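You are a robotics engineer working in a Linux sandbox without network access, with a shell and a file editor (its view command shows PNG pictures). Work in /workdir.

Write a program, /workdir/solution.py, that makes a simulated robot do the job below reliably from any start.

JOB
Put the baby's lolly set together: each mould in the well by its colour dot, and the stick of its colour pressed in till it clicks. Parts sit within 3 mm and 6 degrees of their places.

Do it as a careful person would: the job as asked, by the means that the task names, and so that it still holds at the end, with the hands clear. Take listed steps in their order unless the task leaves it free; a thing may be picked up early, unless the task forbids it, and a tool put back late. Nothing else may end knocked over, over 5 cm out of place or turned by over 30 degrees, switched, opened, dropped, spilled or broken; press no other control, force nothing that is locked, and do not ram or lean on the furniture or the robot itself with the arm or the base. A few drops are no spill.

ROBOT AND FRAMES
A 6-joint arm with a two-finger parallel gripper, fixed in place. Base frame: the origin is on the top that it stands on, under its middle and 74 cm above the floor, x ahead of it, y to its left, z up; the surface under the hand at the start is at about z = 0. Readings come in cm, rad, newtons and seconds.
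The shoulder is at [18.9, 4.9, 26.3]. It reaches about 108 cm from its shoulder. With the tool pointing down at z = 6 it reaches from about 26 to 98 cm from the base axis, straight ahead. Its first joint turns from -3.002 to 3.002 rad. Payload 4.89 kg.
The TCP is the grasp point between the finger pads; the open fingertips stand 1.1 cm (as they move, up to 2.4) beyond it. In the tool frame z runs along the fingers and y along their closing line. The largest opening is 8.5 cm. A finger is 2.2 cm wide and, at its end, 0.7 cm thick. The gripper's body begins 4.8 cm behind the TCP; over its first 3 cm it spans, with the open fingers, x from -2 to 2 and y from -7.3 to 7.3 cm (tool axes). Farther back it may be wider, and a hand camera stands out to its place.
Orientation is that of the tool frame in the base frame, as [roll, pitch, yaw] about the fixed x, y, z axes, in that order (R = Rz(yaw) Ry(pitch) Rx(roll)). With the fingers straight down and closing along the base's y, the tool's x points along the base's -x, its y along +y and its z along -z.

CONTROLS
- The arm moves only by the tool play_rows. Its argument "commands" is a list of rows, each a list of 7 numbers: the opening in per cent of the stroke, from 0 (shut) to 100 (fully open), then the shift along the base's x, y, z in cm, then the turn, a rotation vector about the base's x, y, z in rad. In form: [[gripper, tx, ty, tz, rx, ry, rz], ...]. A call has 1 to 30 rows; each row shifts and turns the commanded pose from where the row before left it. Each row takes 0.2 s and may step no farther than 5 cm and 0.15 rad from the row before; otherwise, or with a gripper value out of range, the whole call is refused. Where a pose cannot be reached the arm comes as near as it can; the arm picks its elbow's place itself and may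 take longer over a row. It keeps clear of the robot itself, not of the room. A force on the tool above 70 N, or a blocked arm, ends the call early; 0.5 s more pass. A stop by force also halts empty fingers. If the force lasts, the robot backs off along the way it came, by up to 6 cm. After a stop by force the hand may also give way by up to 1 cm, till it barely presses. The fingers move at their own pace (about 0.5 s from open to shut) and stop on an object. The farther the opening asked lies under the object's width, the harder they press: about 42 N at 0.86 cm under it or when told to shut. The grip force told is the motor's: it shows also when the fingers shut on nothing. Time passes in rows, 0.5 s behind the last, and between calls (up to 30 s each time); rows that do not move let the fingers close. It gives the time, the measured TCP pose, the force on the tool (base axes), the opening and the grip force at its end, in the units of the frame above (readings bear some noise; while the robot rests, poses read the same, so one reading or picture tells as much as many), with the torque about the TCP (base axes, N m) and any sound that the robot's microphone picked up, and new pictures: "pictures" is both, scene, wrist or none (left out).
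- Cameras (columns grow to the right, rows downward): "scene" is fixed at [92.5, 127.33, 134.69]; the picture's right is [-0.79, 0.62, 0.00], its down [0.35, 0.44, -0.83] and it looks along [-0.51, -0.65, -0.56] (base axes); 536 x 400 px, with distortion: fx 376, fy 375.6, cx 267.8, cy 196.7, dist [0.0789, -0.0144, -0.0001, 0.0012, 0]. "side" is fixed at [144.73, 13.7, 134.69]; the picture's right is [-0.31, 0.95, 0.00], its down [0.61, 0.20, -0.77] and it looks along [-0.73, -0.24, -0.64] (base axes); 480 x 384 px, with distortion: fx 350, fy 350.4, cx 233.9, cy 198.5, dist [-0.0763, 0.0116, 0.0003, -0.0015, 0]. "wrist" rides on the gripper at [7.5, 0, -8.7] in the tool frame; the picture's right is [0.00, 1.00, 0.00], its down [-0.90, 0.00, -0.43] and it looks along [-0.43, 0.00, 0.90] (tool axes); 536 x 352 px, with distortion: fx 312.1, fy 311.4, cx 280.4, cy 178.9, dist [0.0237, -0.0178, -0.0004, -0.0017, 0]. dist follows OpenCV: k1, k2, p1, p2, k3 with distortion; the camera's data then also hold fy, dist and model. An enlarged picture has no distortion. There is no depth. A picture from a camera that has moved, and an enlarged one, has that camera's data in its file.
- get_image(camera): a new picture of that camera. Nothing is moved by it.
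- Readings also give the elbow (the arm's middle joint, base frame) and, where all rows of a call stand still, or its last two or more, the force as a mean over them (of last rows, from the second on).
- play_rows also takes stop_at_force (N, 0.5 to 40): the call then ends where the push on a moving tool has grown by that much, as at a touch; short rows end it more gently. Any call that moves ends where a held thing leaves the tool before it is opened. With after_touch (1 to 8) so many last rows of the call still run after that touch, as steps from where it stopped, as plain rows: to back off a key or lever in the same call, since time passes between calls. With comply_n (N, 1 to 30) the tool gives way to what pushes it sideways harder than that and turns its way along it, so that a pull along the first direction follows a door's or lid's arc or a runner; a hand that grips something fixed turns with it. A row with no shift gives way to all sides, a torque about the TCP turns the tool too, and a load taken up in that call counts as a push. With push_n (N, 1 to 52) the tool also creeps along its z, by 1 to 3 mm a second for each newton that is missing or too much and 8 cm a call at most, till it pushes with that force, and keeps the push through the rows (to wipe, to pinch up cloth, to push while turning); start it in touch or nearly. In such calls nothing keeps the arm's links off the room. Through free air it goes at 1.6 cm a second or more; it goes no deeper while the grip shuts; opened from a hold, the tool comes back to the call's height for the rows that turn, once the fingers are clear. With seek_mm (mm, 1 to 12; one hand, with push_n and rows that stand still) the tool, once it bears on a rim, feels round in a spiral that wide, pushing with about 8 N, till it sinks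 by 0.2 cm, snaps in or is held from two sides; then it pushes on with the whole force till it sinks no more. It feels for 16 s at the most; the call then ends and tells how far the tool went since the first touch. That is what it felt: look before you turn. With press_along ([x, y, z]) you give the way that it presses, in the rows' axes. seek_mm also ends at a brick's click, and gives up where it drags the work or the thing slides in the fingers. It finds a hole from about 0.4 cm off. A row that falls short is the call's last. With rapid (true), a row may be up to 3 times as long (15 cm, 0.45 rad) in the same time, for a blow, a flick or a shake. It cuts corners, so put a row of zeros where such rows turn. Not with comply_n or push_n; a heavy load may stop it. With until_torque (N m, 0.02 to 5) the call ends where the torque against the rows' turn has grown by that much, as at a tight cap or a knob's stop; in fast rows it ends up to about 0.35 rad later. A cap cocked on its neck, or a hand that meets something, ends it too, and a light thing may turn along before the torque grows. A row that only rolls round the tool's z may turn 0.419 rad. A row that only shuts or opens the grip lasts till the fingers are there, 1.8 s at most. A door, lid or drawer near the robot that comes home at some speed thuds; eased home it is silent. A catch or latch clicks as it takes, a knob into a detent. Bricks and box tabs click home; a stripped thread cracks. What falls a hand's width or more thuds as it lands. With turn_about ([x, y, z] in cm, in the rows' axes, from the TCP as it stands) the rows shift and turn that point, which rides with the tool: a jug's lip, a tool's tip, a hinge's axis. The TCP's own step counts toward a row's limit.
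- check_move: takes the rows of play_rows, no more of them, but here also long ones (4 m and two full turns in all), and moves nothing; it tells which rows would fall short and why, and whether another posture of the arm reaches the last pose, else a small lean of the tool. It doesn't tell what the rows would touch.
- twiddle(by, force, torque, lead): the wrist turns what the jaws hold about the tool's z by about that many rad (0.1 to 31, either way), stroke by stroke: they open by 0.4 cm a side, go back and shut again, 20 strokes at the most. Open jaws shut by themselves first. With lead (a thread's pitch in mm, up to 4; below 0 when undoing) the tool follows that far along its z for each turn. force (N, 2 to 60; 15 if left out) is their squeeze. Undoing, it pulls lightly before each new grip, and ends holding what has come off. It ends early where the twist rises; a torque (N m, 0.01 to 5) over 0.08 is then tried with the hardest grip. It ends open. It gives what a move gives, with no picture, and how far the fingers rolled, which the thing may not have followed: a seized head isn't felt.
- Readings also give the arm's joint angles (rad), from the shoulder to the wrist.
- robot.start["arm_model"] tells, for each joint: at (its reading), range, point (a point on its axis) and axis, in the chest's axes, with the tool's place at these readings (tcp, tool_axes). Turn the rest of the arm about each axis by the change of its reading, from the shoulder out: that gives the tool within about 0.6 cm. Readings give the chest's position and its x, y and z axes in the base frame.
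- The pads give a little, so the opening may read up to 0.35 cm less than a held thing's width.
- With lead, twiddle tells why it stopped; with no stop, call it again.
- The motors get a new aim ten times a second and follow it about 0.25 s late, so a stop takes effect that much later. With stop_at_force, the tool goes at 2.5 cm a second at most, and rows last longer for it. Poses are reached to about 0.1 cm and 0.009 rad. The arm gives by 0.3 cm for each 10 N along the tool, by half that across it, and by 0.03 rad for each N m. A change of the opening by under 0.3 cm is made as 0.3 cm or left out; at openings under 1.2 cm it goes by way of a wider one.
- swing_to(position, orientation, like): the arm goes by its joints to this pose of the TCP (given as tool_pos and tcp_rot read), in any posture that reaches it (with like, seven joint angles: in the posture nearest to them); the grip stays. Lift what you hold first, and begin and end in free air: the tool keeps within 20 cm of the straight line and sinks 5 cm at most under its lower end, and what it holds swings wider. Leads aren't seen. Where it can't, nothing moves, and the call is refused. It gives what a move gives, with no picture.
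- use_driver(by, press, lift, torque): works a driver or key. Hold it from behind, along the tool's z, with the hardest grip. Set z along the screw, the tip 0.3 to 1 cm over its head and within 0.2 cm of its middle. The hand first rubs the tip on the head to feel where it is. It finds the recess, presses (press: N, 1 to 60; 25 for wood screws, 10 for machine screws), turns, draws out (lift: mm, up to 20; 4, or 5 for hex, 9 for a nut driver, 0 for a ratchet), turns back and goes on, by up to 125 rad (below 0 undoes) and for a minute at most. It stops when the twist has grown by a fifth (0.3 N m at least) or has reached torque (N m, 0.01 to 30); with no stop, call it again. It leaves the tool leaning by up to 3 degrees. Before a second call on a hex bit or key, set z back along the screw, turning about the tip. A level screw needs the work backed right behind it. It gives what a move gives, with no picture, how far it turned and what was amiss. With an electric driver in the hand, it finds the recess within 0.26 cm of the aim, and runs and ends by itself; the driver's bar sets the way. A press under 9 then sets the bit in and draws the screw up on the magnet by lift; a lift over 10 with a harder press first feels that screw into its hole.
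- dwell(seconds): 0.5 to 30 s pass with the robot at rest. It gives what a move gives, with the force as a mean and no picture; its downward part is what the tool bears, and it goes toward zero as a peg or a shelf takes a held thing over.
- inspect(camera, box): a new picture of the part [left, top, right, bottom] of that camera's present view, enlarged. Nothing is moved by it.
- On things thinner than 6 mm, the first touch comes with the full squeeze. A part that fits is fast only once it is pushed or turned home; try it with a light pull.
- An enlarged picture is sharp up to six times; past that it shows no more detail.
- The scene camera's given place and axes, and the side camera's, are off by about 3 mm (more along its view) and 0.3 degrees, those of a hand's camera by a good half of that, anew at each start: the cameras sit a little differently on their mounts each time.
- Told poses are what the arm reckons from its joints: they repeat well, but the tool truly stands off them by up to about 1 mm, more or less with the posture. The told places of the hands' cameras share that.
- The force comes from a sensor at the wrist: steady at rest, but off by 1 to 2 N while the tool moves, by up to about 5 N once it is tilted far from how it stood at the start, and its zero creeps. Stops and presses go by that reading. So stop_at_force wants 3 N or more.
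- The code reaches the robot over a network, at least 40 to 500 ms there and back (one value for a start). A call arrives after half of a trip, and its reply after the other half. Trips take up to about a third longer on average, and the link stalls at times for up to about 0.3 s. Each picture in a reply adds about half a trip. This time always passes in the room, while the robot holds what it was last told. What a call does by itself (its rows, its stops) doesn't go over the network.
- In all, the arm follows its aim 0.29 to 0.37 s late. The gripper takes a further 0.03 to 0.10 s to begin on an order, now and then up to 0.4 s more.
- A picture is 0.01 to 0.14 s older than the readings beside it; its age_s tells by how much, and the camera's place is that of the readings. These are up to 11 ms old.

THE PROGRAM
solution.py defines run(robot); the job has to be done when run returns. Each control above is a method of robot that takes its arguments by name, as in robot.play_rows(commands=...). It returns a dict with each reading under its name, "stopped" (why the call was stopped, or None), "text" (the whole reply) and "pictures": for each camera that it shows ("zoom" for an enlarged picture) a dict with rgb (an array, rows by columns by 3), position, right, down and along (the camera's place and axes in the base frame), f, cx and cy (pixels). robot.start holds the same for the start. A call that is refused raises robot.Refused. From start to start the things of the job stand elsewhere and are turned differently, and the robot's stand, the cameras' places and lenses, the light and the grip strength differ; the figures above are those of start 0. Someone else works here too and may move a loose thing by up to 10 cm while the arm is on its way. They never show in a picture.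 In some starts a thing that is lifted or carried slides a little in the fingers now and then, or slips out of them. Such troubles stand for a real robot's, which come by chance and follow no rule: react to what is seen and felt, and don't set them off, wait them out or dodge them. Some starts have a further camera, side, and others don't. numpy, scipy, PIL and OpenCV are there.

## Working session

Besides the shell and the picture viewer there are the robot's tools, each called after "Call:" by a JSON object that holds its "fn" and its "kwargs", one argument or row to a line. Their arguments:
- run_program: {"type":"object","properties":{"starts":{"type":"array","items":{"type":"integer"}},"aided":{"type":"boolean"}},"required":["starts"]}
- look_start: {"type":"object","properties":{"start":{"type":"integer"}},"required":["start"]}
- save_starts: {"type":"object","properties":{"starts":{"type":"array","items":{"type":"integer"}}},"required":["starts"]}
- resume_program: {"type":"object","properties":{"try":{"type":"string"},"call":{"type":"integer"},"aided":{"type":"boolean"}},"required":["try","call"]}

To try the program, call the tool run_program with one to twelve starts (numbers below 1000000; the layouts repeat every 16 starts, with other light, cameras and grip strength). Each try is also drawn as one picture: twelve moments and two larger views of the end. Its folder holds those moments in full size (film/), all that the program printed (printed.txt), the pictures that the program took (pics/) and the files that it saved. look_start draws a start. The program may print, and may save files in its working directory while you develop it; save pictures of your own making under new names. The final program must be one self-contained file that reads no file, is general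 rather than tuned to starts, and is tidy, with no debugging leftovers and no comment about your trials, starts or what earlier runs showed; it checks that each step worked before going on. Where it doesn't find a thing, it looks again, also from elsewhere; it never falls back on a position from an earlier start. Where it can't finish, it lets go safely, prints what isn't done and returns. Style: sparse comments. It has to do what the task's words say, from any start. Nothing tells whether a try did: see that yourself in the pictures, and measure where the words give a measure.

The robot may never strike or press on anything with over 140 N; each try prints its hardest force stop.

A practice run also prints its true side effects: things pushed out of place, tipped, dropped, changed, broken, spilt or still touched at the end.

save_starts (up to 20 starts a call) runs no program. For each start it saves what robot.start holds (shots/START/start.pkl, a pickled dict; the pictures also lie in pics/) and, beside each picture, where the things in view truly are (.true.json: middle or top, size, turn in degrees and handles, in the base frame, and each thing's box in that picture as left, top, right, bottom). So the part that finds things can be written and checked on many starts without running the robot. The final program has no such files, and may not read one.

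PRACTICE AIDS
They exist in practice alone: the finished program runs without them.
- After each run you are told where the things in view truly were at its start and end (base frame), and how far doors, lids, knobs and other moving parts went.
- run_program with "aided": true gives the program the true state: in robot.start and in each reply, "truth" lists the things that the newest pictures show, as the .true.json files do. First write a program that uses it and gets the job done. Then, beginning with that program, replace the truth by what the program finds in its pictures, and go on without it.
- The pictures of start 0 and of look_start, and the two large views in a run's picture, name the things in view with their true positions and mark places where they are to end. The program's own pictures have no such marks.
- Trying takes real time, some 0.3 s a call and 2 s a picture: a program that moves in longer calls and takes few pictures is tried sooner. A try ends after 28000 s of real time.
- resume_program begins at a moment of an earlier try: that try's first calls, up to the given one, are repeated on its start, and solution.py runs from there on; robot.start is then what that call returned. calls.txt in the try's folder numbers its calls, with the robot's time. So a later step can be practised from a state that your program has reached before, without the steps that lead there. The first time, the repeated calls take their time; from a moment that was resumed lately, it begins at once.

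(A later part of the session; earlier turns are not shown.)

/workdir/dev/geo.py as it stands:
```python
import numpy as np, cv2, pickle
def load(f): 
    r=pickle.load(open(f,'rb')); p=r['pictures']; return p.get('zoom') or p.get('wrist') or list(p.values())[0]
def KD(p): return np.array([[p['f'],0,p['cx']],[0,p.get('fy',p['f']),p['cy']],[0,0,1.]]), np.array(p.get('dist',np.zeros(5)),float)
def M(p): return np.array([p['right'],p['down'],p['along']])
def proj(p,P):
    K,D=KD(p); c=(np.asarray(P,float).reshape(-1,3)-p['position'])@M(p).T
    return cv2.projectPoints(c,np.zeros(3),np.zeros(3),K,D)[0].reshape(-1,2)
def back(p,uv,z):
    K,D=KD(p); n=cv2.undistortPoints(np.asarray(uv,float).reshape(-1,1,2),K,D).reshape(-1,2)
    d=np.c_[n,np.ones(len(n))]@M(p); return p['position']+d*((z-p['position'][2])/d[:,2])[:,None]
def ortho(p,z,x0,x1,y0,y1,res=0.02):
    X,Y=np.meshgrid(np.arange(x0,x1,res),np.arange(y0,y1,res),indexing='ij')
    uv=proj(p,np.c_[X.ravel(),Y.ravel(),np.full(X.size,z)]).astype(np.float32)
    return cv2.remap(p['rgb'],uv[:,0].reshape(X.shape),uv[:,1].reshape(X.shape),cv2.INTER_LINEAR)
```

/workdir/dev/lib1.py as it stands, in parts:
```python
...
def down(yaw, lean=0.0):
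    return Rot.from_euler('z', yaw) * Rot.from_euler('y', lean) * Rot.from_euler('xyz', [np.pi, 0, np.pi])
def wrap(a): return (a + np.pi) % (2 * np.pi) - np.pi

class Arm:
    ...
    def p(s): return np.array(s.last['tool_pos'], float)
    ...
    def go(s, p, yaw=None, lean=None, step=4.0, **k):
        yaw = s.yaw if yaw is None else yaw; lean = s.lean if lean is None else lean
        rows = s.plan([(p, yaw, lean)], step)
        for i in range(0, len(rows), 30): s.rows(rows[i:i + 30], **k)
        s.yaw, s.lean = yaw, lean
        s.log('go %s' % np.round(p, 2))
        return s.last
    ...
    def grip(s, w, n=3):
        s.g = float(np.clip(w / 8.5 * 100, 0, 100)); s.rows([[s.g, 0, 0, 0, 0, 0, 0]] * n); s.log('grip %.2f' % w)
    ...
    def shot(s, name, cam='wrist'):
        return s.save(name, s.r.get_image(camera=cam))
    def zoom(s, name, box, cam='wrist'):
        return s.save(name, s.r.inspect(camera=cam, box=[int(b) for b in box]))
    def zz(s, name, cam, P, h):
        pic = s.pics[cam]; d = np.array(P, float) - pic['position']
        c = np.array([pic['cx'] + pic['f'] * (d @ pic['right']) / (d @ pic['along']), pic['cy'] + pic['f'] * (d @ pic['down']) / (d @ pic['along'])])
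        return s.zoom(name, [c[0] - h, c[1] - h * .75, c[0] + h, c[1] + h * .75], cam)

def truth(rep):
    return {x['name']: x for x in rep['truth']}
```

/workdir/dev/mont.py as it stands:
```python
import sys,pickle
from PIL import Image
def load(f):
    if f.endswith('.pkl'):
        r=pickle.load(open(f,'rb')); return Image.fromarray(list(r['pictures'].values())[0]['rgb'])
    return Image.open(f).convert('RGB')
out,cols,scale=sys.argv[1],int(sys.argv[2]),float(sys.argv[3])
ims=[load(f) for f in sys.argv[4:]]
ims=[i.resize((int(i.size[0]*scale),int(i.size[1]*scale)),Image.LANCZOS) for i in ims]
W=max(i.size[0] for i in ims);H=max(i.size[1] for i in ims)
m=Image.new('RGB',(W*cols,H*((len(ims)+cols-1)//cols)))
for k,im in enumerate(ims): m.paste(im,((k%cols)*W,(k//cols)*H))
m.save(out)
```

View /tmp/a.png

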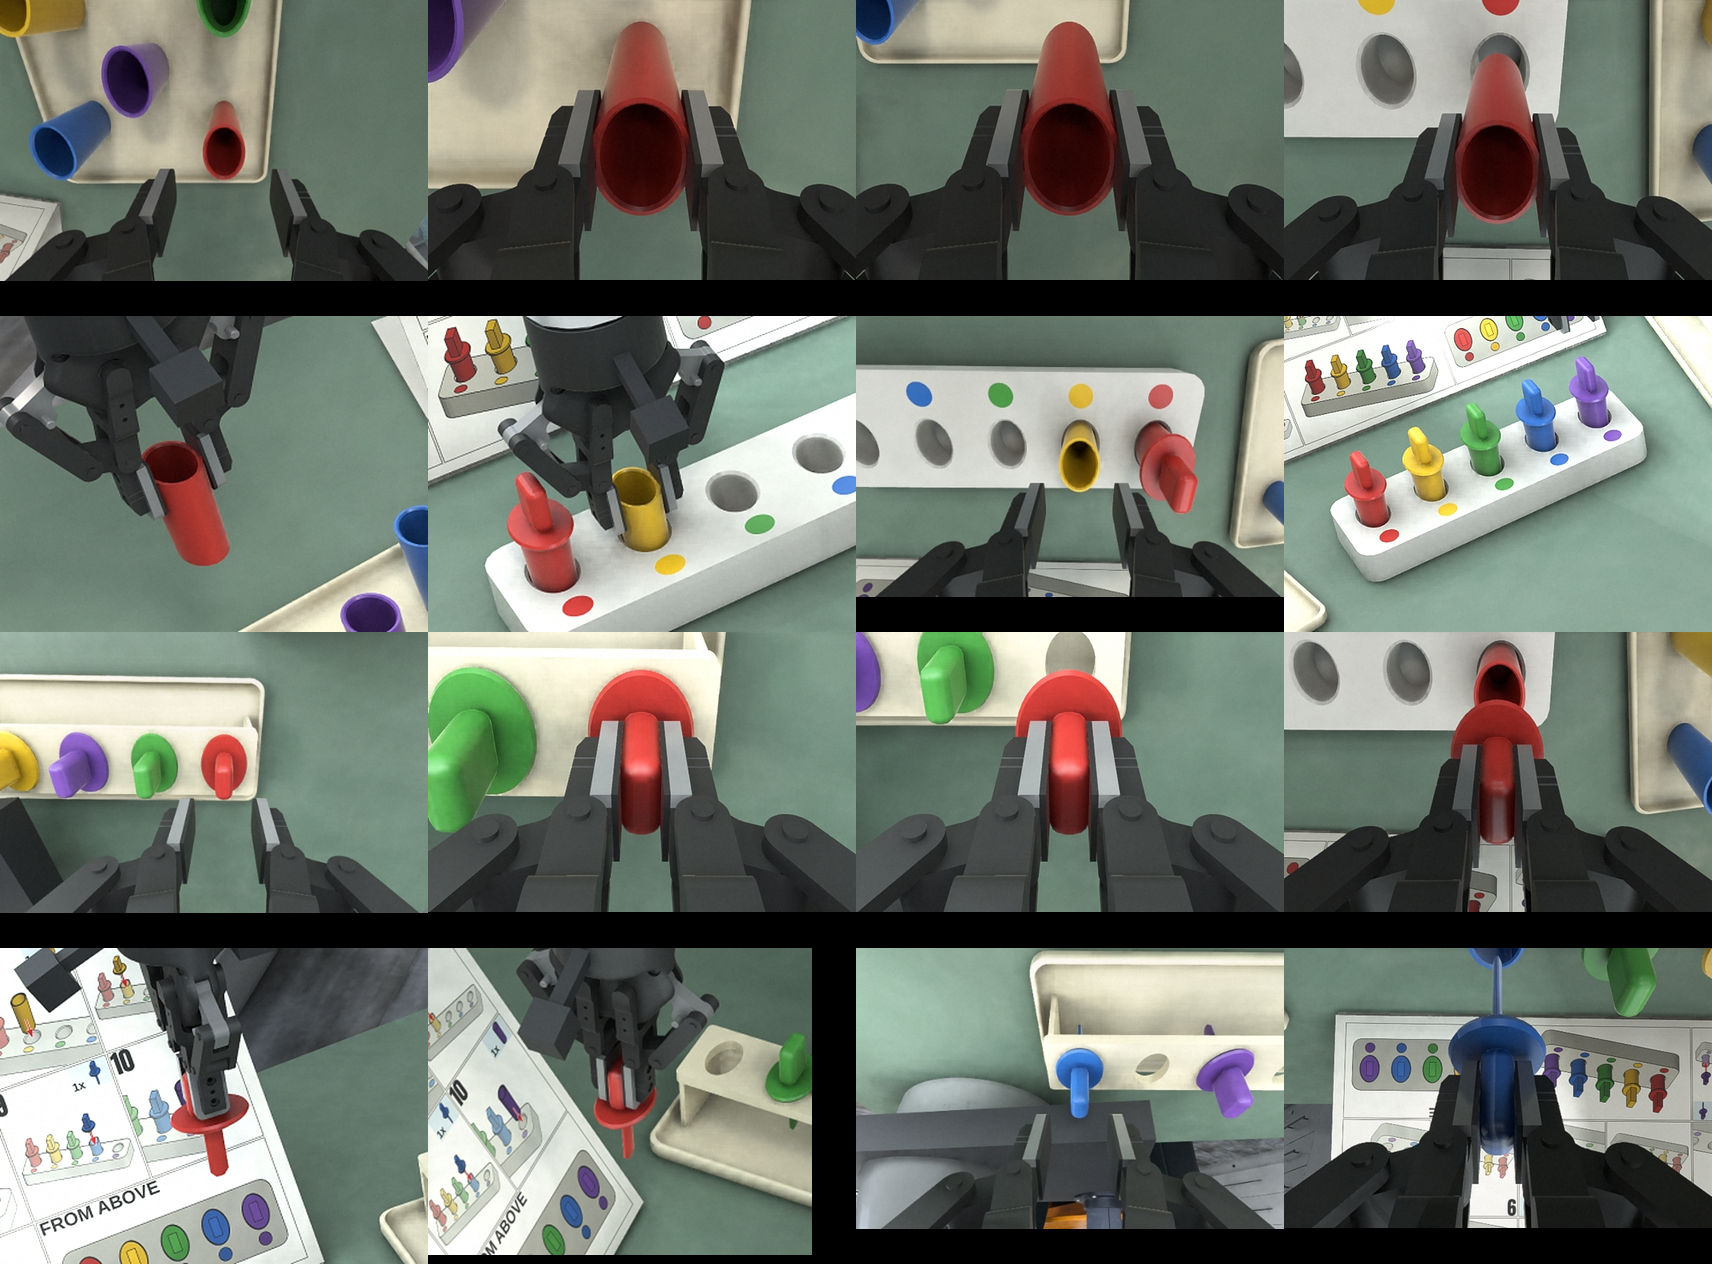

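```bash
cd /workdir; grep -m2 "stopped in" runs/006_start0/printed.txt; cat dev/lib1.py > solution.py; cat >> solution.py <<'EOF'

def run(robot):
    a = Arm(robot); a.pics = robot.start['pictures']
    T = truth(robot.start)
    a.go([40, -22, 33.5])
    def show(rep, n):
        t = truth(rep).get(n); print('   TRUTH', n, t)
        return t
    def orbit(tag, n, P):
        k = 0
        for yaw, lean, d in ((-1.57, 0.44, 10), (-1.57, -0.3, 8), (0, 0, 8), (-3.0, 0, 8), (-.8, 0.3, 6), (0.8, -0.3, 8)):
            R = down(yaw, lean).as_matrix()
            tcp = np.array(P) - R @ [0, 0, d] + R @ [d * .45, 0, 0]
            a.go(a.p * [1, 1, 0] + [0, 0, 15]); a.go(tcp * [1, 1, 0] + [0, 0, 15], yaw, lean); a.go(tcp)
            a.shot('%s%d' % (tag, k))
            pic = a.r.get_image(camera='wrist')['pictures']['wrist']; dd = np.array(P) - pic['position']
            c = np.array([pic['cx'] + pic['f'] * (dd @ pic['right']) / (dd @ pic['along']), pic['cy'] + pic['f'] * (dd @ pic['down']) / (dd @ pic['along'])])
            show(a.zoom('%s%dz' % (tag, k), [c[0] - 110, max(0, c[1] - 90), c[0] + 110, c[1] + 90]), n); k += 1
    n = 'red lolly stick'; m = T[n]; p = np.array(m['centre']) * [1, 1, 0]
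    yaw = wrap(np.radians(m['yaw']) + np.pi / 2) - np.pi
    a.go(p + [5, 0, 20], yaw, 0); a.grip(3); a.go(p + [0, 0, 15]); a.go(p + [0, 0, 8.8], step=1.5); a.grip(.3); a.go(p + [0, 0, 20])
    a.go([45, -12, 25]); a.go([50, -2, 20], -1.57, 0); a.go([50, -2, 12], -1.57, -0.9); a.go([50, -2, 6.5], step=1)
    a.grip(8.5); a.go([50, -2, 15]); t = show(a.shot('x'), n)
    a.zz('stick_scene', 'scene', t['centre'], 20)
    orbit('ls', n, t['centre'])
    n = 'yellow lolly mould'; m = T[n]; p = np.array(m['centre']) * [1, 1, 0]
    yaw = wrap(np.radians(m['yaw']) + np.pi / 2)
    a.go(a.p * [1, 1, 0] + [0, 0, 20]); a.go(p + [0, 0, 17], yaw, 0); a.grip(5); a.go(p + [0, 0, 6.7], step=1.5); a.grip(2.4); a.go(p + [0, 0, 17])
    a.go([66, -2, 17]); a.go([66, -2, 12], yaw, -0.9); a.go([66, -2, 6.5], step=1)
    a.grip(8.5); a.go([66, -2, 15]); t = show(a.shot('y'), n)
    orbit('lm', n, t['centre'])
    a.go(a.p * [1, 1, 0] + [0, 0, 20])
    orbit('us', 'purple lolly mould', [77, -25.5, 6])
EOF
```

```text
25.0 go [ 58.14 -24.37   5.8 ] -> [ 58.19 -24.37   7.09] dR [-0.005 -0.002 -0.004] F [-0.3, -0.2, 0.5] M [0.02, -0.08, 0.01] w 2.64 20.1 j7 0.904 stopped in row 14: the force on the tool changed by as much as was asked; the commanded pose now lies on the row's line, as far along as the tool got ["stopped in row 14: the force on the tool changed by as much as was asked; the commanded pose now lies on the row's line, as far along as the tool got"]
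58.1 go [ 58.12 -24.38   9.  ] -> [ 58.14 -24.41  12.13] dR [ 0.    -0.004  0.   ] F [-0.1, 0.0, -0.3] M [0.0, -0.01, -0.01] w 1.21 32.1 j7 0.897 stopped in row 12: the force on the tool changed by as much as was asked; the commanded pose now lies on the row's line, as far along as the tool got ["stopped in row 12: the force on the tool changed by as much as was asked; the commanded pose now lies on the row's line, as far along as the tool got"]
```

Call:
{"fn": "run_program", "kwargs": {
  "starts": [0],
  "aided": true
}}

```text
start 0: the program ran to its end; ended at 197 s after 136 calls; force stops 0; side effects: none; picture: runs/007_start0/film.png
truly, at the start (base frame, cm): lolly stand middle [46.7, -23.5, 1.8], turned 180.0 degrees; red lolly mould middle [83.2, -29.0, 3.5], turned -170.0 degrees; yellow lolly mould middle [70.8, -22.1, 3.5], turned -170.0 degrees; green lolly mould middle [81.6, -20.1, 3.5], turned -170.0 degrees; blue lolly mould middle [72.4, -30.9, 3.5], turned -170.0 degrees; purple lolly mould middle [77.0, -25.5, 3.5], turned -170.0 degrees; red lolly stick middle [15.8, -37.7, 5.1], turned -96.0 degrees; yellow lolly stick middle [17.6, -21.6, 5.1], turned -96.0 degrees; green lolly stick middle [16.4, -32.3, 5.1], turned -96.0 degrees; blue lolly stick middle [18.2, -16.2, 5.1], turned -96.0 degrees; purple lolly stick middle [17.0, -27.0, 5.1], turned -96.0 degrees; leaflet middle [46.9, -50.1, 13.3], turned 179.0 degrees; cream stick tray middle [17.0, -27.0, 2.8], turned 174.0 degrees
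truly, at the end (base frame, cm): lolly stand middle [46.7, -23.5, 1.8], turned 180.0 degrees; red lolly mould middle [83.2, -29.0, 3.5], turned -170.0 degrees; yellow lolly mould middle [65.8, -1.2, 1.9], turned -170.0 degrees; green lolly mould middle [81.6, -20.1, 3.5], turned -170.0 degrees; blue lolly mould middle [72.4, -30.9, 3.5], turned -170.0 degrees; purple lolly mould middle [77.0, -25.5, 3.5], turned -170.0 degrees; red lolly stick middle [53.6, -2.9, 1.9], turned -68.0 degrees; yellow lolly stick middle [17.6, -21.6, 5.1], turned -96.0 degrees; green lolly stick middle [16.4, -32.3, 5.1], turned -96.0 degrees; blue lolly stick middle [18.2, -16.2, 5.1], turned -96.0 degrees; purple lolly stick middle [17.0, -27.0, 5.1], turned -96.0 degrees; cream mould tray middle [77.0, -25.5, 0.7], turned -170.0 degrees; leaflet middle [46.9, -50.1, 13.3], turned 179.0 degrees
2.7, 4.0, 6.2], 'yaw': -170.0, 'tilt': 0, 'foot_top_z': [0.4, 6.6]}
166.3 go [ 76.94 -19.67  15.  ] -> [ 76.97 -19.7   15.  ] dR [-0.007  0.    -0.001] F [0.0, -0.2, -0.2] M [0.02, 0.01, 0.0] w 8.51 0.1 j7 1.196  
169.9 go [ 73.4 -25.5  15. ] -> [ 73.41 -25.51  15.03] dR [-0.    -0.002  0.   ] F [-0.4, 0.3, 0.4] M [-0.04, -0.06, 0.0] w 8.51 0.1 j7 -0.55  
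171.0 go [ 73.4 -25.5  14. ] -> [ 73.44 -25.5   14.02] dR [ 0.006  0.004 -0.   ] F [-0.4, -0.1, 0.4] M [0.02, -0.06, 0.0] w 8.51 0.2 j7 -0.55  
   TRUTH purple lolly mould {'name': 'purple lolly mould', 'centre': [77.0, -25.5, 3.5], 'size': [2.7, 4.0, 6.2], 'yaw': -170.0, 'tilt': 0, 'foot_top_z': [0.4, 6.6]}
173.5 go [ 73.44 -25.5   15.  ] -> [ 73.45 -25.52  14.99] dR [ 0.001 -0.003  0.   ] F [-0.5, 0.2, -0.3] M [-0.02, -0.08, 0.01] w 8.51 0.0 j7 -0.55  
179.3 go [ 80.56 -24.99  15.  ] -> [ 80.64 -24.99  14.96] dR [0.003 0.002 0.005] F [-0.7, 0.2, -0.1] M [-0.04, -0.11, 0.01] w 8.51 0.2 j7 2.501  
180.5 go [ 80.56 -24.99  14.  ] -> [ 80.5  -25.01  14.04] dR [-0.001 -0.005 -0.004] F [-0.4, -0.1, 0.6] M [0.01, -0.05, 0.02] w 8.51 0.1 j7 2.508  
   TRUTH purple lolly mould {'name': 'purple lolly mould', 'centre': [77.0, -25.5, 3.5], 'size': [2.7, 4.0, 6.2], 'yaw': -170.0, 'tilt': 0, 'foot_top_z': [0.4, 6.6]}
182.9 go [ 80.5  -25.01  15.  ] -> [ 80.52 -25.04  14.99] dR [ 0.004  0.001 -0.004] F [-0.2, -0.1, -0.3] M [0.01, -0.04, 0.0] w 8.51 0.2 j7 2.508  
187.5 go [ 76.44 -24.92  15.  ] -> [ 76.42 -24.82  15.03] dR [ 0.001 -0.004  0.003] F [-0.8, -0.3, 0.2] M [0.02, -0.13, -0.05] w 8.51 0.1 j7 0.241  
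188.7 go [ 76.44 -24.92  12.53] -> [ 76.47 -24.97  12.48] dR [ 0.002 -0.003  0.001] F [-0.7, 0.2, 0.5] M [-0.08, -0.12, -0.05] w 8.51 0.1 j7 0.241  
   TRUTH purple lolly mould {'name': 'purple lolly mould', 'centre': [77.0, -25.5, 3.5], 'size': [2.7, 4.0, 6.2], 'yaw': -170.0, 'tilt': 0, 'foot_top_z': [0.4, 6.6]}
191.1 go [ 76.47 -24.97  15.  ] -> [ 76.44 -24.94  14.96] dR [-0.006  0.002  0.002] F [-1.1, 0.3, 0.1] M [-0.06, -0.16, -0.06] w 8.51 0.1 j7 0.246  
194.9 go [ 72.96 -29.66  15.  ] -> [ 72.93 -29.73  14.98] dR [-0.001  0.003  0.   ] F [-1.0, -0.1, 0.1] M [0.02, -0.14, 0.0] w 8.51 0.2 j7 -1.497  
196.0 go [ 72.96 -29.66  12.58] -> [ 72.97 -29.58  12.64] dR [-0.001  0.003 -0.002] F [-0.8, -0.1, 0.3] M [0.01, -0.1, 0.02] w 8.51 0.0 j7 -1.496  
   TRUTH purple lolly mould {'name': 'purple lolly mould', 'centre': [77.0, -25.5, 3.5], 'size': [2.7, 4.0, 6.2], 'yaw': -170.0, 'tilt': 0, 'foot_top_z': [0.4, 6.6]}
```

```bash
cd /workdir/runs/007_start0; grep TRUTH printed.txt | uniq | cut -c1-200; python3 ../../dev/mont.py /tmp/a.png 4 0.85 ls0z.pkl ls1z.pkl ls2z.pkl ls3z.pkl ls4z.pkl ls5z.pkl stick_scene.pkl lm0z.pkl lm1z.pkl lm2z.pkl lm3z.pkl us0z.pkl
```

```text
   TRUTH red lolly stick {'name': 'red lolly stick', 'centre': [53.6, -2.9, 1.9], 'size': [3.5, 4.9, 8.2], 'yaw': -68.0, 'tilt': 109, 'foot_top_z': [-1.1, 4.9]}
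   TRUTH yellow lolly mould {'name': 'yellow lolly mould', 'centre': [65.8, -1.2, 1.9], 'size': [2.7, 4.0, 6.2], 'yaw': -170.0, 'tilt': 88, 'foot_top_z': [-0.2, 4.0]}
   TRUTH purple lolly mould {'name': 'purple lolly mould', 'centre': [77.0, -25.5, 3.5], 'size': [2.7, 4.0, 6.2], 'yaw': -170.0, 'tilt': 0, 'foot_top_z': [0.4, 6.6]}
```

View /tmp/a.png

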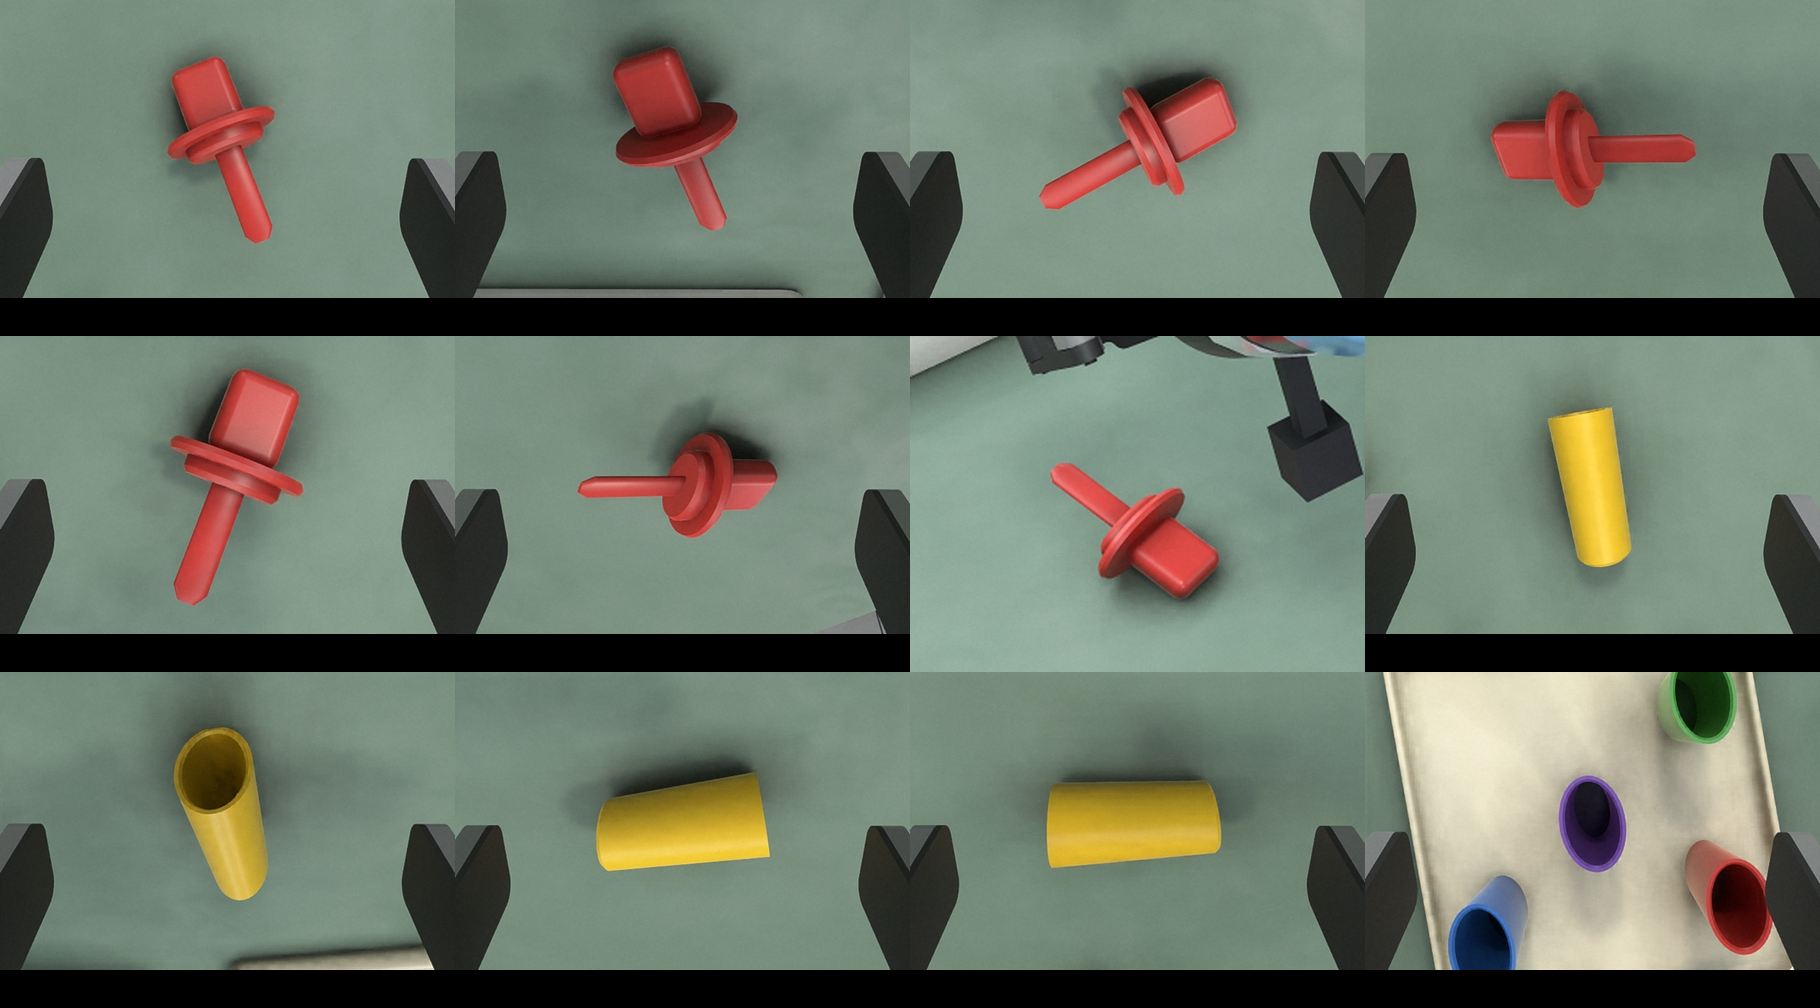

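```bash
cd /workdir; cat > dev/colstat.py <<'EOF'
import sys,json,pickle; sys.path.insert(0,'/workdir/dev')
from geo import *
def hs(c):
    c=np.float32(c).reshape(1,1,3)/255; h=cv2.cvtColor(c,cv2.COLOR_RGB2HSV)[0,0]; return '%3.0f/%.2f/%.2f'%tuple(h)
for i in range(16):
    s=pickle.load(open(f'shots/{i}/start.pkl','rb')); p=s['pictures']['wrist']
    T={t['name']:t for t in json.load(open(f'shots/{i}/pics/000_scene.true.json'))['things']}
    st=T['lolly stand']; a=np.radians(st['yaw']); ex=np.array([np.cos(a),np.sin(a),0]); ey=np.array([-ex[1],ex[0],0]); c=np.array(st['centre'])*[1,1,0]+[0,0,3.6]
    im=cv2.blur(p['rgb'],(3,3)); out=[]
    def at(P):
        u,v=proj(p,P)[0]
        return im[int(v+.5),int(u+.5)] if 0<u<534 and 0<v<350 else None
    for k in range(5):
        x=at(c+ex*5.72*(k-2)-ey*3.0); out.append(hs(x) if x is not None and x.max()>90 else '     -       ')
    w=[at(c+ex*5.72*(k-1.5)-ey*2.0) for k in range(4)]; w=[x for x in w if x is not None and x.max()>120]
    hsv=cv2.cvtColor(im,cv2.COLOR_RGB2HSV); m=(hsv[...,0]>50)&(hsv[...,0]<95)&(hsv[...,1]>25)
    tb=np.median(im[m],0)
    print(i,' '.join(out),'white',np.median(w,0) if w else None,'table',tb,hs(tb))
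EOF
python3 dev/colstat.py
```

```text
0   2/0.58/0.84  49/0.60/0.96 118/0.41/0.71 215/0.58/0.83 265/0.43/0.71 white [232.5 234.  229. ] table [112. 133. 119.] 140/0.16/0.52
1   0/0.61/0.85  50/0.69/0.96 121/0.48/0.69      -             -        white [234. 241. 238.] table [122. 147. 133.] 146/0.17/0.58
2 357/0.51/0.85  52/0.51/0.97 131/0.42/0.76 215/0.66/0.93      -        white [240.  250.  253.5] table [122. 151. 143.] 163/0.19/0.59
3   1/0.55/0.69  52/0.58/0.78 122/0.45/0.58 214/0.67/0.69      -        white [192. 199. 196.] table [ 97. 119. 107.] 147/0.18/0.47
4   1/0.53/0.92  51/0.54/1.00 121/0.40/0.77 216/0.61/0.89 264/0.48/0.78 white [250.5 252.5 249.5] table [131. 154. 140.] 143/0.15/0.60
5 359/0.56/0.56  46/0.63/0.66 122/0.43/0.47 218/0.65/0.58 257/0.42/0.58 white [159.5 163.  163.5] table [81. 97. 89.] 150/0.16/0.38
6   1/0.53/0.85  48/0.63/1.00 118/0.41/0.73 216/0.61/0.85 264/0.48/0.72 white [241. 245. 238.] table [118. 141. 125.] 138/0.16/0.55
7   1/0.54/0.78  50/0.58/0.90 124/0.41/0.69 216/0.65/0.80      -        white [219.  227.  226.5] table [109. 132. 120.] 149/0.17/0.52
8 358/0.56/0.69  47/0.61/0.81 122/0.38/0.62 220/0.54/0.73 262/0.47/0.62 white [196.5 203.5 205.5] table [ 91. 111. 103.] 156/0.18/0.44
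9   1/0.50/0.85  48/0.61/0.97 118/0.46/0.68 215/0.69/0.82 265/0.50/0.72 white [233. 236. 231.] table [125. 148. 133.] 141/0.16/0.58
10      -             -             -             -        260/0.27/0.82 white None table [120. 144. 126.] 135/0.17/0.56
11 358/0.52/0.59  48/0.56/0.71 127/0.35/0.56 221/0.46/0.69 253/0.37/0.68 white [172.5 182.5 188. ] table [ 82. 103.  98.] 166/0.20/0.40
12      -             -             -        214/0.57/0.80 257/0.37/0.73 white [211. 223. 217.] table [ 94. 118. 104.] 145/0.20/0.46
13      -             -             -             -             -        white [120. 126. 126.] table [122. 148. 131.] 141/0.18/0.58
14   2/0.63/0.78      -             -             -        262/0.39/0.73 white [222.5 227.  222.5] table [ 98. 118. 106.] 144/0.17/0.46
15   0/0.52/0.91  49/0.52/1.00 125/0.36/0.75 217/0.62/0.89      -        white [249. 246. 249.] table [135. 156. 143.] 143/0.13/0.61
```

Call:
{"fn": "save_starts", "kwargs": {
  "starts": [16,17,18,19,20,21,22,23,24,25,26,27,28,29,30,31,32,33,34,35]
}}

```text
shots/16: start.pkl, pics/000_scene.true.json, pics/000_wrist.true.json, pics/000_side.true.json
shots/17: start.pkl, pics/000_scene.true.json, pics/000_wrist.true.json, pics/000_side.true.json
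shots/18: start.pkl, pics/000_scene.true.json, pics/000_wrist.true.json, pics/000_side.true.json
shots/19: start.pkl, pics/000_scene.true.json, pics/000_wrist.true.json, pics/000_side.true.json
shots/20: start.pkl, pics/000_scene.true.json, pics/000_wrist.true.json, pics/000_side.true.json
shots/21: start.pkl, pics/000_scene.true.json, pics/000_wrist.true.json, pics/000_side.true.json
shots/22: start.pkl, pics/000_scene.true.json, pics/000_wrist.true.json, pics/000_side.true.json
shots/23: start.pkl, pics/000_scene.true.json, pics/000_wrist.true.json, pics/000_side.true.json
shots/24: start.pkl, pics/000_scene.true.json, pics/000_wrist.true.json, pics/000_side.true.json
shots/25: start.pkl, pics/000_scene.true.json, pics/000_wrist.true.json, pics/000_side.true.json
shots/26: start.pkl, pics/000_scene.true.json, pics/000_wrist.true.json, pics/000_side.true.json
shots/27: start.pkl, pics/000_scene.true.json, pics/000_wrist.true.json, pics/000_side.true.json
shots/28: start.pkl, pics/000_scene.true.json, pics/000_wrist.true.json, pics/000_side.true.json
shots/29: start.pkl, pics/000_scene.true.json, pics/000_wrist.true.json, pics/000_side.true.json
shots/30: start.pkl, pics/000_scene.true.json, pics/000_wrist.true.json, pics/000_side.true.json
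shots/31: start.pkl, pics/000_scene.true.json, pics/000_wrist.true.json, pics/000_side.true.json
shots/32: start.pkl, pics/000_scene.true.json, pics/000_wrist.true.json, pics/000_side.true.json
shots/33: start.pkl, pics/000_scene.true.json, pics/000_wrist.true.json, pics/000_side.true.json
shots/34: start.pkl, pics/000_scene.true.json, pics/000_wrist.true.json, pics/000_side.true.json
shots/35: start.pkl, pics/000_scene.true.json, pics/000_wrist.true.json, pics/000_side.true.json
```

```bash
cd /workdir; cat > dev/seg.py <<'EOF'
import numpy as np, cv2
HUES = {'red': (0, 17, 0.36), 'yellow': (48, 14, 0.44), 'green': (118, 28, 0.27), 'blue': (217, 17, 0.38), 'purple': (268, 25, 0.24)}
def labels(rgb):
    img = cv2.GaussianBlur(rgb.astype(np.float32), (0, 0), 0.8)
    h, s, v = cv2.split(cv2.cvtColor(img / 255, cv2.COLOR_RGB2HSV))
    out = np.zeros(h.shape, np.uint8)
    for k, (name, (mid, half, least)) in enumerate(HUES.items(), 1):
        m = (np.abs((h - mid + 180) % 360 - 180) < half) & (s > least) & (s * v > 0.05)
        if name == 'green':
            m &= img[..., 1] - img[..., 2] > 0.24 * img[..., 1]
        out[m] = k
    return out
PAL=np.array([[0,0,0],[255,0,0],[255,255,0],[0,255,0],[0,120,255],[255,0,255]],np.uint8)
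def overlay(rgb,l):
    g=(rgb.mean(2,keepdims=True)*.7).repeat(3,2).astype(np.uint8); g[l>0]=PAL[l[l>0]]; return g
EOF
python3 - <<'EOF'
import sys; sys.path.insert(0,'/workdir/dev')
from geo import *; from seg import *
ims=[]
for i in [2,5,8,10,11,12,13,14,21,24,26,27,28,29,30,31]:
    p=pickle.load(open(f'/workdir/shots/{i}/start.pkl','rb'))['pictures']['wrist']
    ims.append(cv2.resize(overlay(p['rgb'],labels(p['rgb'])),None,fx=.8,fy=.8,interpolation=cv2.INTER_AREA))
cv2.imwrite('/tmp/a.png',np.vstack([np.hstack(ims[k:k+4]) for k in range(0,16,4)])[...,::-1])
EOF
```

```text
(no output)
```

View /tmp/a.png

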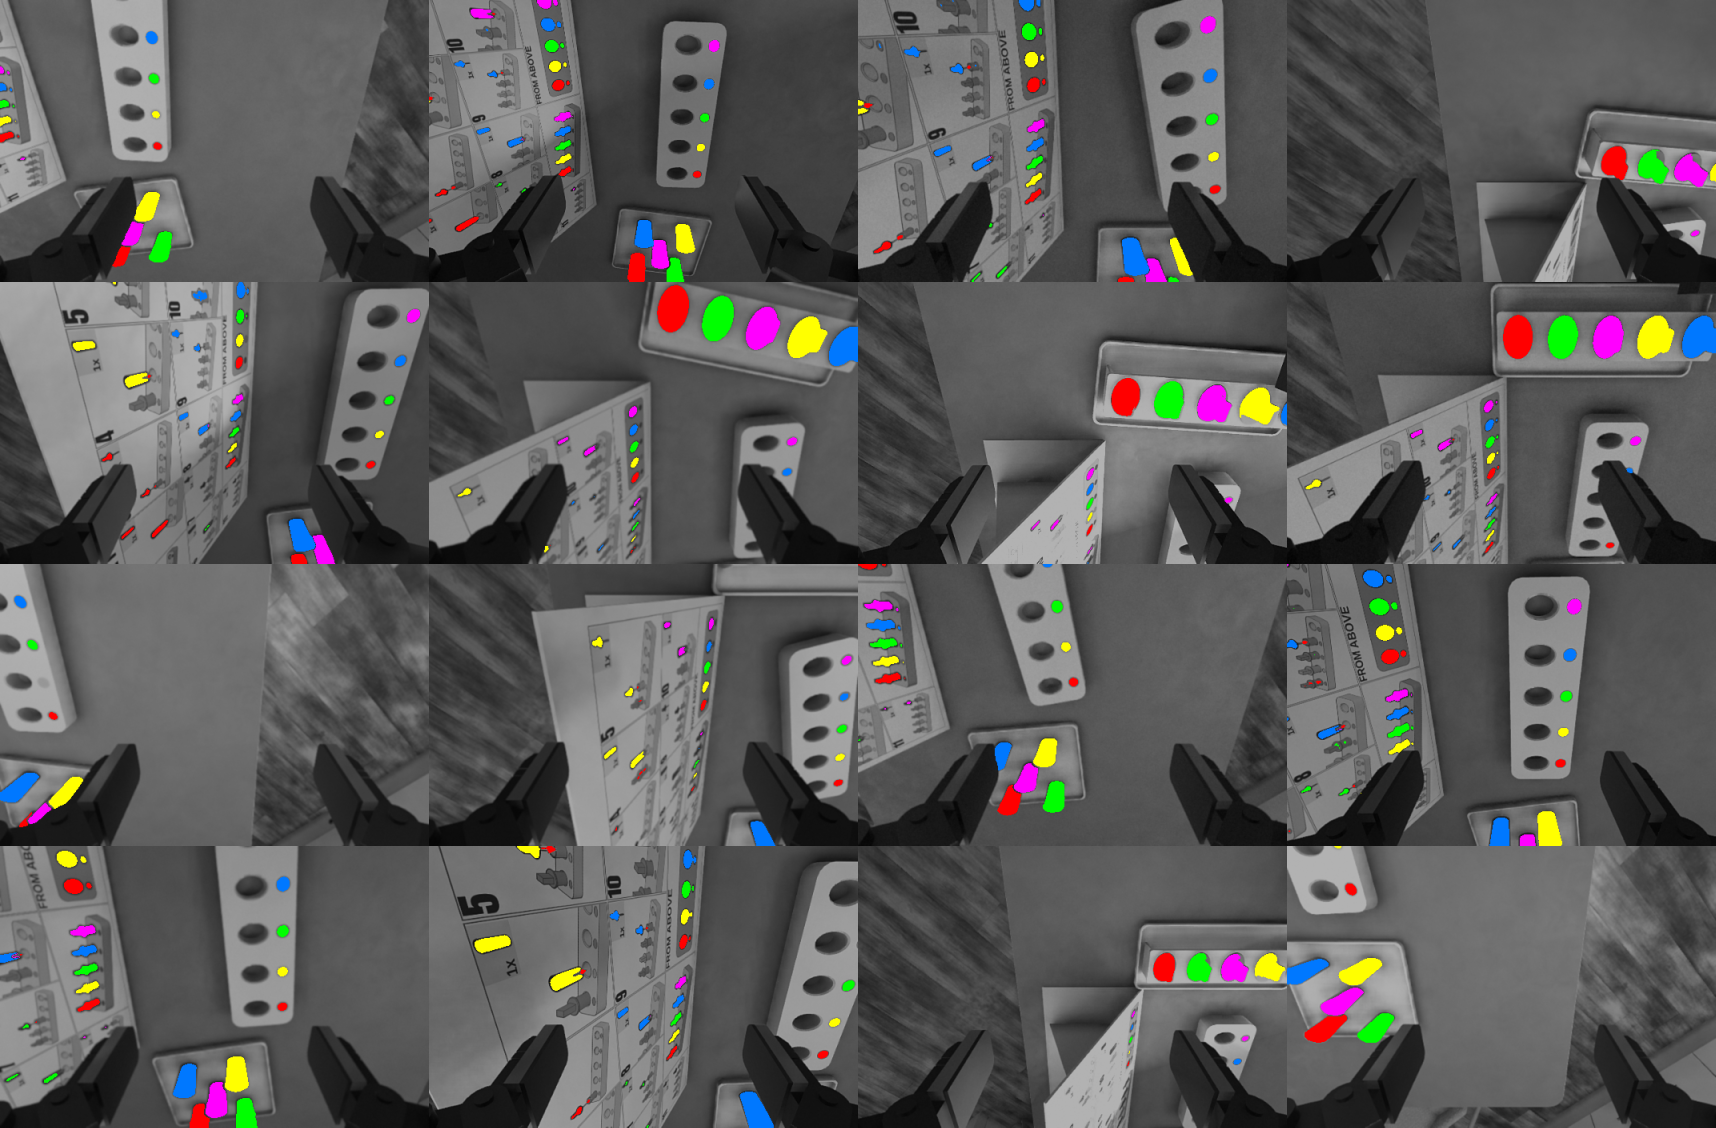

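```bash
cd /workdir; cat > dev/shapefit.py <<'EOF'
import sys; sys.path.insert(0,'/workdir/dev')
from geo import *; from seg import *
from scipy.optimize import least_squares
from scipy.spatial.transform import Rotation as Rot
from scipy.ndimage import map_coordinates, gaussian_filter1d
def oval(a,b,z,n=40):
    t=np.arange(n)*2*np.pi/n; return np.c_[a*np.cos(t),b*np.sin(t),np.full(n,z)]
def rbox(a,b,z0,z1,r):
    pts=[]
    d=np.array([[i,j,k] for i in (0,.45,1) for j in (0,.45,1) for k in (0,.45,1) if max(i,j,k)==1],float); d/=np.linalg.norm(d,axis=1)[:,None]
    for sx in(-1,1):
        for sy in(-1,1):
            pts.append((np.array([a-r,b-r,z1-r])+r*d)*[sx,sy,1]); e=d[d[:,2]==0]; pts.append((np.array([a-r,b-r,z0])+r*e)*[sx,sy,1])
    return np.vstack(pts)
def stick(s):
    ca,cb,ct,ha,hb,hr,pa,pb,pz,ba,bb,tz,tb=s
    return [np.vstack([oval(ca,cb,0),oval(ca,cb,ct)]),rbox(ha,hb,ct,3.6,hr),np.vstack([oval(pa,pb,0),oval(pa,pb,-pz)]),np.vstack([oval(ba,bb,0,12),oval(ba,bb,-tz,12),oval(ba*.4,tb,-4.6,12)])]
def mould(s):
    a,b,c,d=s; return [np.vstack([oval(a,b,0),oval(c,d,-6.2)])]
def sd(polys,pts):
    best=np.full(len(pts),1e9)
    for q in polys:
        h=q[cv2.convexHull(q.astype(np.float32),returnPoints=False)[:,0]]
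        e=np.roll(h,-1,0)-h; n=np.c_[e[:,1],-e[:,0]]/(np.linalg.norm(e,axis=1)[:,None]+1e-9)
        best=np.minimum(best,(pts@n.T-(n*h).sum(1)).max(1))
    return best
def contour(p,k,near):
    m=(labels(p['rgb'])==k).astype(np.uint8)
    cs,_=cv2.findContours(m,cv2.RETR_EXTERNAL,cv2.CHAIN_APPROX_NONE)
    c=max(cs,key=lambda c:cv2.pointPolygonTest(c,tuple(map(float,near)),True))[:,0].astype(float)
    c=gaussian_filter1d(c,2,axis=0,mode='wrap'); t=np.roll(c,-2,0)-np.roll(c,2,0); n=np.c_[-t[:,1],t[:,0]]; n/=np.linalg.norm(n,axis=1)[:,None]+1e-9
    c,n=c[::3],n[::3]
    s=np.arange(-4,4.01,.5); P=c[:,None]+n[:,None]*s[None,:,None]
    prof=np.stack([map_coordinates(p['rgb'][...,j].astype(float),[P[...,1],P[...,0]],order=1,mode='nearest') for j in range(3)],-1)
    a,b=prof[:,:2].mean(1),prof[:,-2:].mean(1); d=a-b
    al=np.clip(((prof-b[:,None])*d[:,None]).sum(-1)/((d*d).sum(1)[:,None]+1e-6),0,1)
    off=al.sum(1)*.5-4.25
    return c+n*off[:,None]
def pin(p,P,cal):
    Mx=M(p); c=(P-p['position'])@Mx.T
    c=Rot.from_rotvec(cal[3:]).apply(c)+cal[:3]
    return np.c_[p['cx']+p['f']*c[:,0]/c[:,2],p['cy']+p['f']*c[:,1]/c[:,2]]
if __name__=='__main__':
    D='/workdir/runs/007_start0/'
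    sets=[('ls',1,stick,[53.6,-2.9,1.9]),('lm',2,mould,[65.8,-1.2,1.9]),('us',5,mould,[77,-25.5,5])]
    data=[]
    for tag,k,fn,c in sets:
        vs=[load(D+f'{tag}{i}z.pkl') for i in range(6)]
        data.append([(p,contour(p,k,proj(p,c)[0])) for p in vs])
    s0=[1.75,2.45,.3,.6,1.3,.3,1.15,1.8,.6,.15,.5,4.2,.15]; m0=[1.35,2,1.1,1.6]
    def res1(shape,pose,views,cal):
        R=Rot.from_rotvec(pose[3:]); parts=[R.apply(q)+pose[:3] for q in shape]
        return np.concatenate([sd([pin(p,q,cal) for q in parts],c) for p,c in views])
    poses=[]
    for (tag,k,fn,c),views in zip(sets,data):
        best=None
        for yaw in np.arange(0,6.28,.78):
          for roll in (0,1.57):
            R=Rot.from_euler('z',yaw)*Rot.from_euler('y',{'ls':1.9,'lm':1.55,'us':0}[tag])*Rot.from_euler('z',roll)
            x=np.r_[np.array(c)+R.apply([0,0,{'ls':.5,'lm':3.1,'us':1.6}[tag]]),R.as_rotvec()]
            r=least_squares(lambda x:res1(fn(s0 if tag=='ls' else m0),x,views[:3],np.zeros(6)),x,loss='soft_l1',max_nfev=20)
            if best is None or r.cost<best.cost: best=r
        poses.append(best.x); print(tag,best.cost,best.x)
    def res(x):
        s,m,cal=x[:13],x[13:17],x[17:23]
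        return np.concatenate([res1(stick(s) if i==0 else mould(m),x[23+6*i:29+6*i],data[i],cal) for i in range(3)]+[cal[:3]/.2,cal[3:]/.003])
    r=least_squares(res,np.r_[s0,m0,np.zeros(6),*poses],loss='cauchy',f_scale=1,max_nfev=40)
    np.set_printoptions(precision=3,suppress=True)
    print(r.x[:13],r.x[13:17],r.x[17:23]); print(r.x[23:].reshape(3,6)); print(np.percentile(np.abs(r.fun),[50,90,99]))
EOF
time python3 dev/shapefit.py
```

```text
ls 1000.6064572408158 [53.39312732 -2.42355174  1.67043776 -1.78846473  1.2148016   1.23712639]
lm 307.5800417630818 [65.24796449  1.8752897   2.04177996 -0.11578982  2.31724133  2.38464243]
us 662.7658315227899 [ 7.69530176e+01 -2.55732234e+01  6.61061641e+00  2.74854489e-02
 -1.76770194e-02  2.19550421e-01]
[1.73  2.44  0.393 0.605 1.29  0.486 1.028 1.714 0.572 0.252 0.608 4.217
 0.334] [1.4   2.045 1.179 1.758] [ 0.086  0.01   0.382 -0.003 -0.008  0.003]
[[ 53.445  -2.374   1.72   -1.778   1.174   1.253]
 [ 65.3     1.935   1.961  -0.181   2.282   2.364]
 [ 77.026 -25.527   6.569   0.     -0.022   0.164]]
[ 0.455  2.09  19.052]
real	0m7.551s
user	0m9.537s
sys	0m0.180s
```

```bash
cd /workdir; cat >> dev/shapefit.py <<'EOF'
    x=r.x; ims=[]
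    for i in range(3):
        shape=stick(x[:13]) if i==0 else mould(x[13:17]); pose=x[23+6*i:29+6*i]
        for p,c in data[i]:
            R=Rot.from_rotvec(pose[3:]); polys=[pin(p,R.apply(q)+pose[:3],x[17:23]) for q in shape]
            d=sd(polys,c); print(i,np.round([np.median(d),d.std(),np.abs(d).max()],2),p['age_s'])
            im=cv2.resize(p['rgb'],None,fx=2,fy=2)
            for q in polys: cv2.polylines(im,[cv2.convexHull(np.int32((q*2+.5)*8))],True,(255,255,255),1,cv2.LINE_AA,3)
            for q in c: cv2.circle(im,tuple(np.int32(q*2+1)),1,(0,255,255),-1)
            m=np.int32(c.mean(0)*2); im=cv2.getRectSubPix(im,(520,520),(float(m[0]),float(m[1]))); ims.append(im)
    cv2.imwrite('/tmp/a.png',np.vstack([np.hstack([ims[j] for j in row]) for row in ((0,1,4),(5,7,8),(12,13,14))])[...,::-1])
EOF
python3 dev/shapefit.py | tail -18
```

```text
0 [-0.03  0.4   1.54] 0.113
0 [-0.11  0.79  2.97] 0.12
0 [0.04 0.51 1.82] 0.127
0 [0.   0.64 2.97] 0.099
0 [0.25 0.84 2.33] 0.115
0 [-0.11  1.09  2.36] 0.115
1 [-0.21  0.45  2.13] 0.117
1 [0.03 0.5  2.12] 0.113
1 [0.14 0.51 2.2 ] 0.11
1 [0.54 0.43 1.9 ] 0.112
1 [-0.13  0.52  2.05] 0.128
1 [ 0.25  4.51 19.33] 0.118
2 [-0.35  0.51  1.48] 0.112
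2 [-0.6   3.78 12.42] 0.125
2 [-1.6   4.51 16.48] 0.1
2 [-3.39  8.72 29.12] 0.108
2 [-0.18  6.8  24.01] 0.098
2 [-1.31  4.71 18.09] 0.123
```

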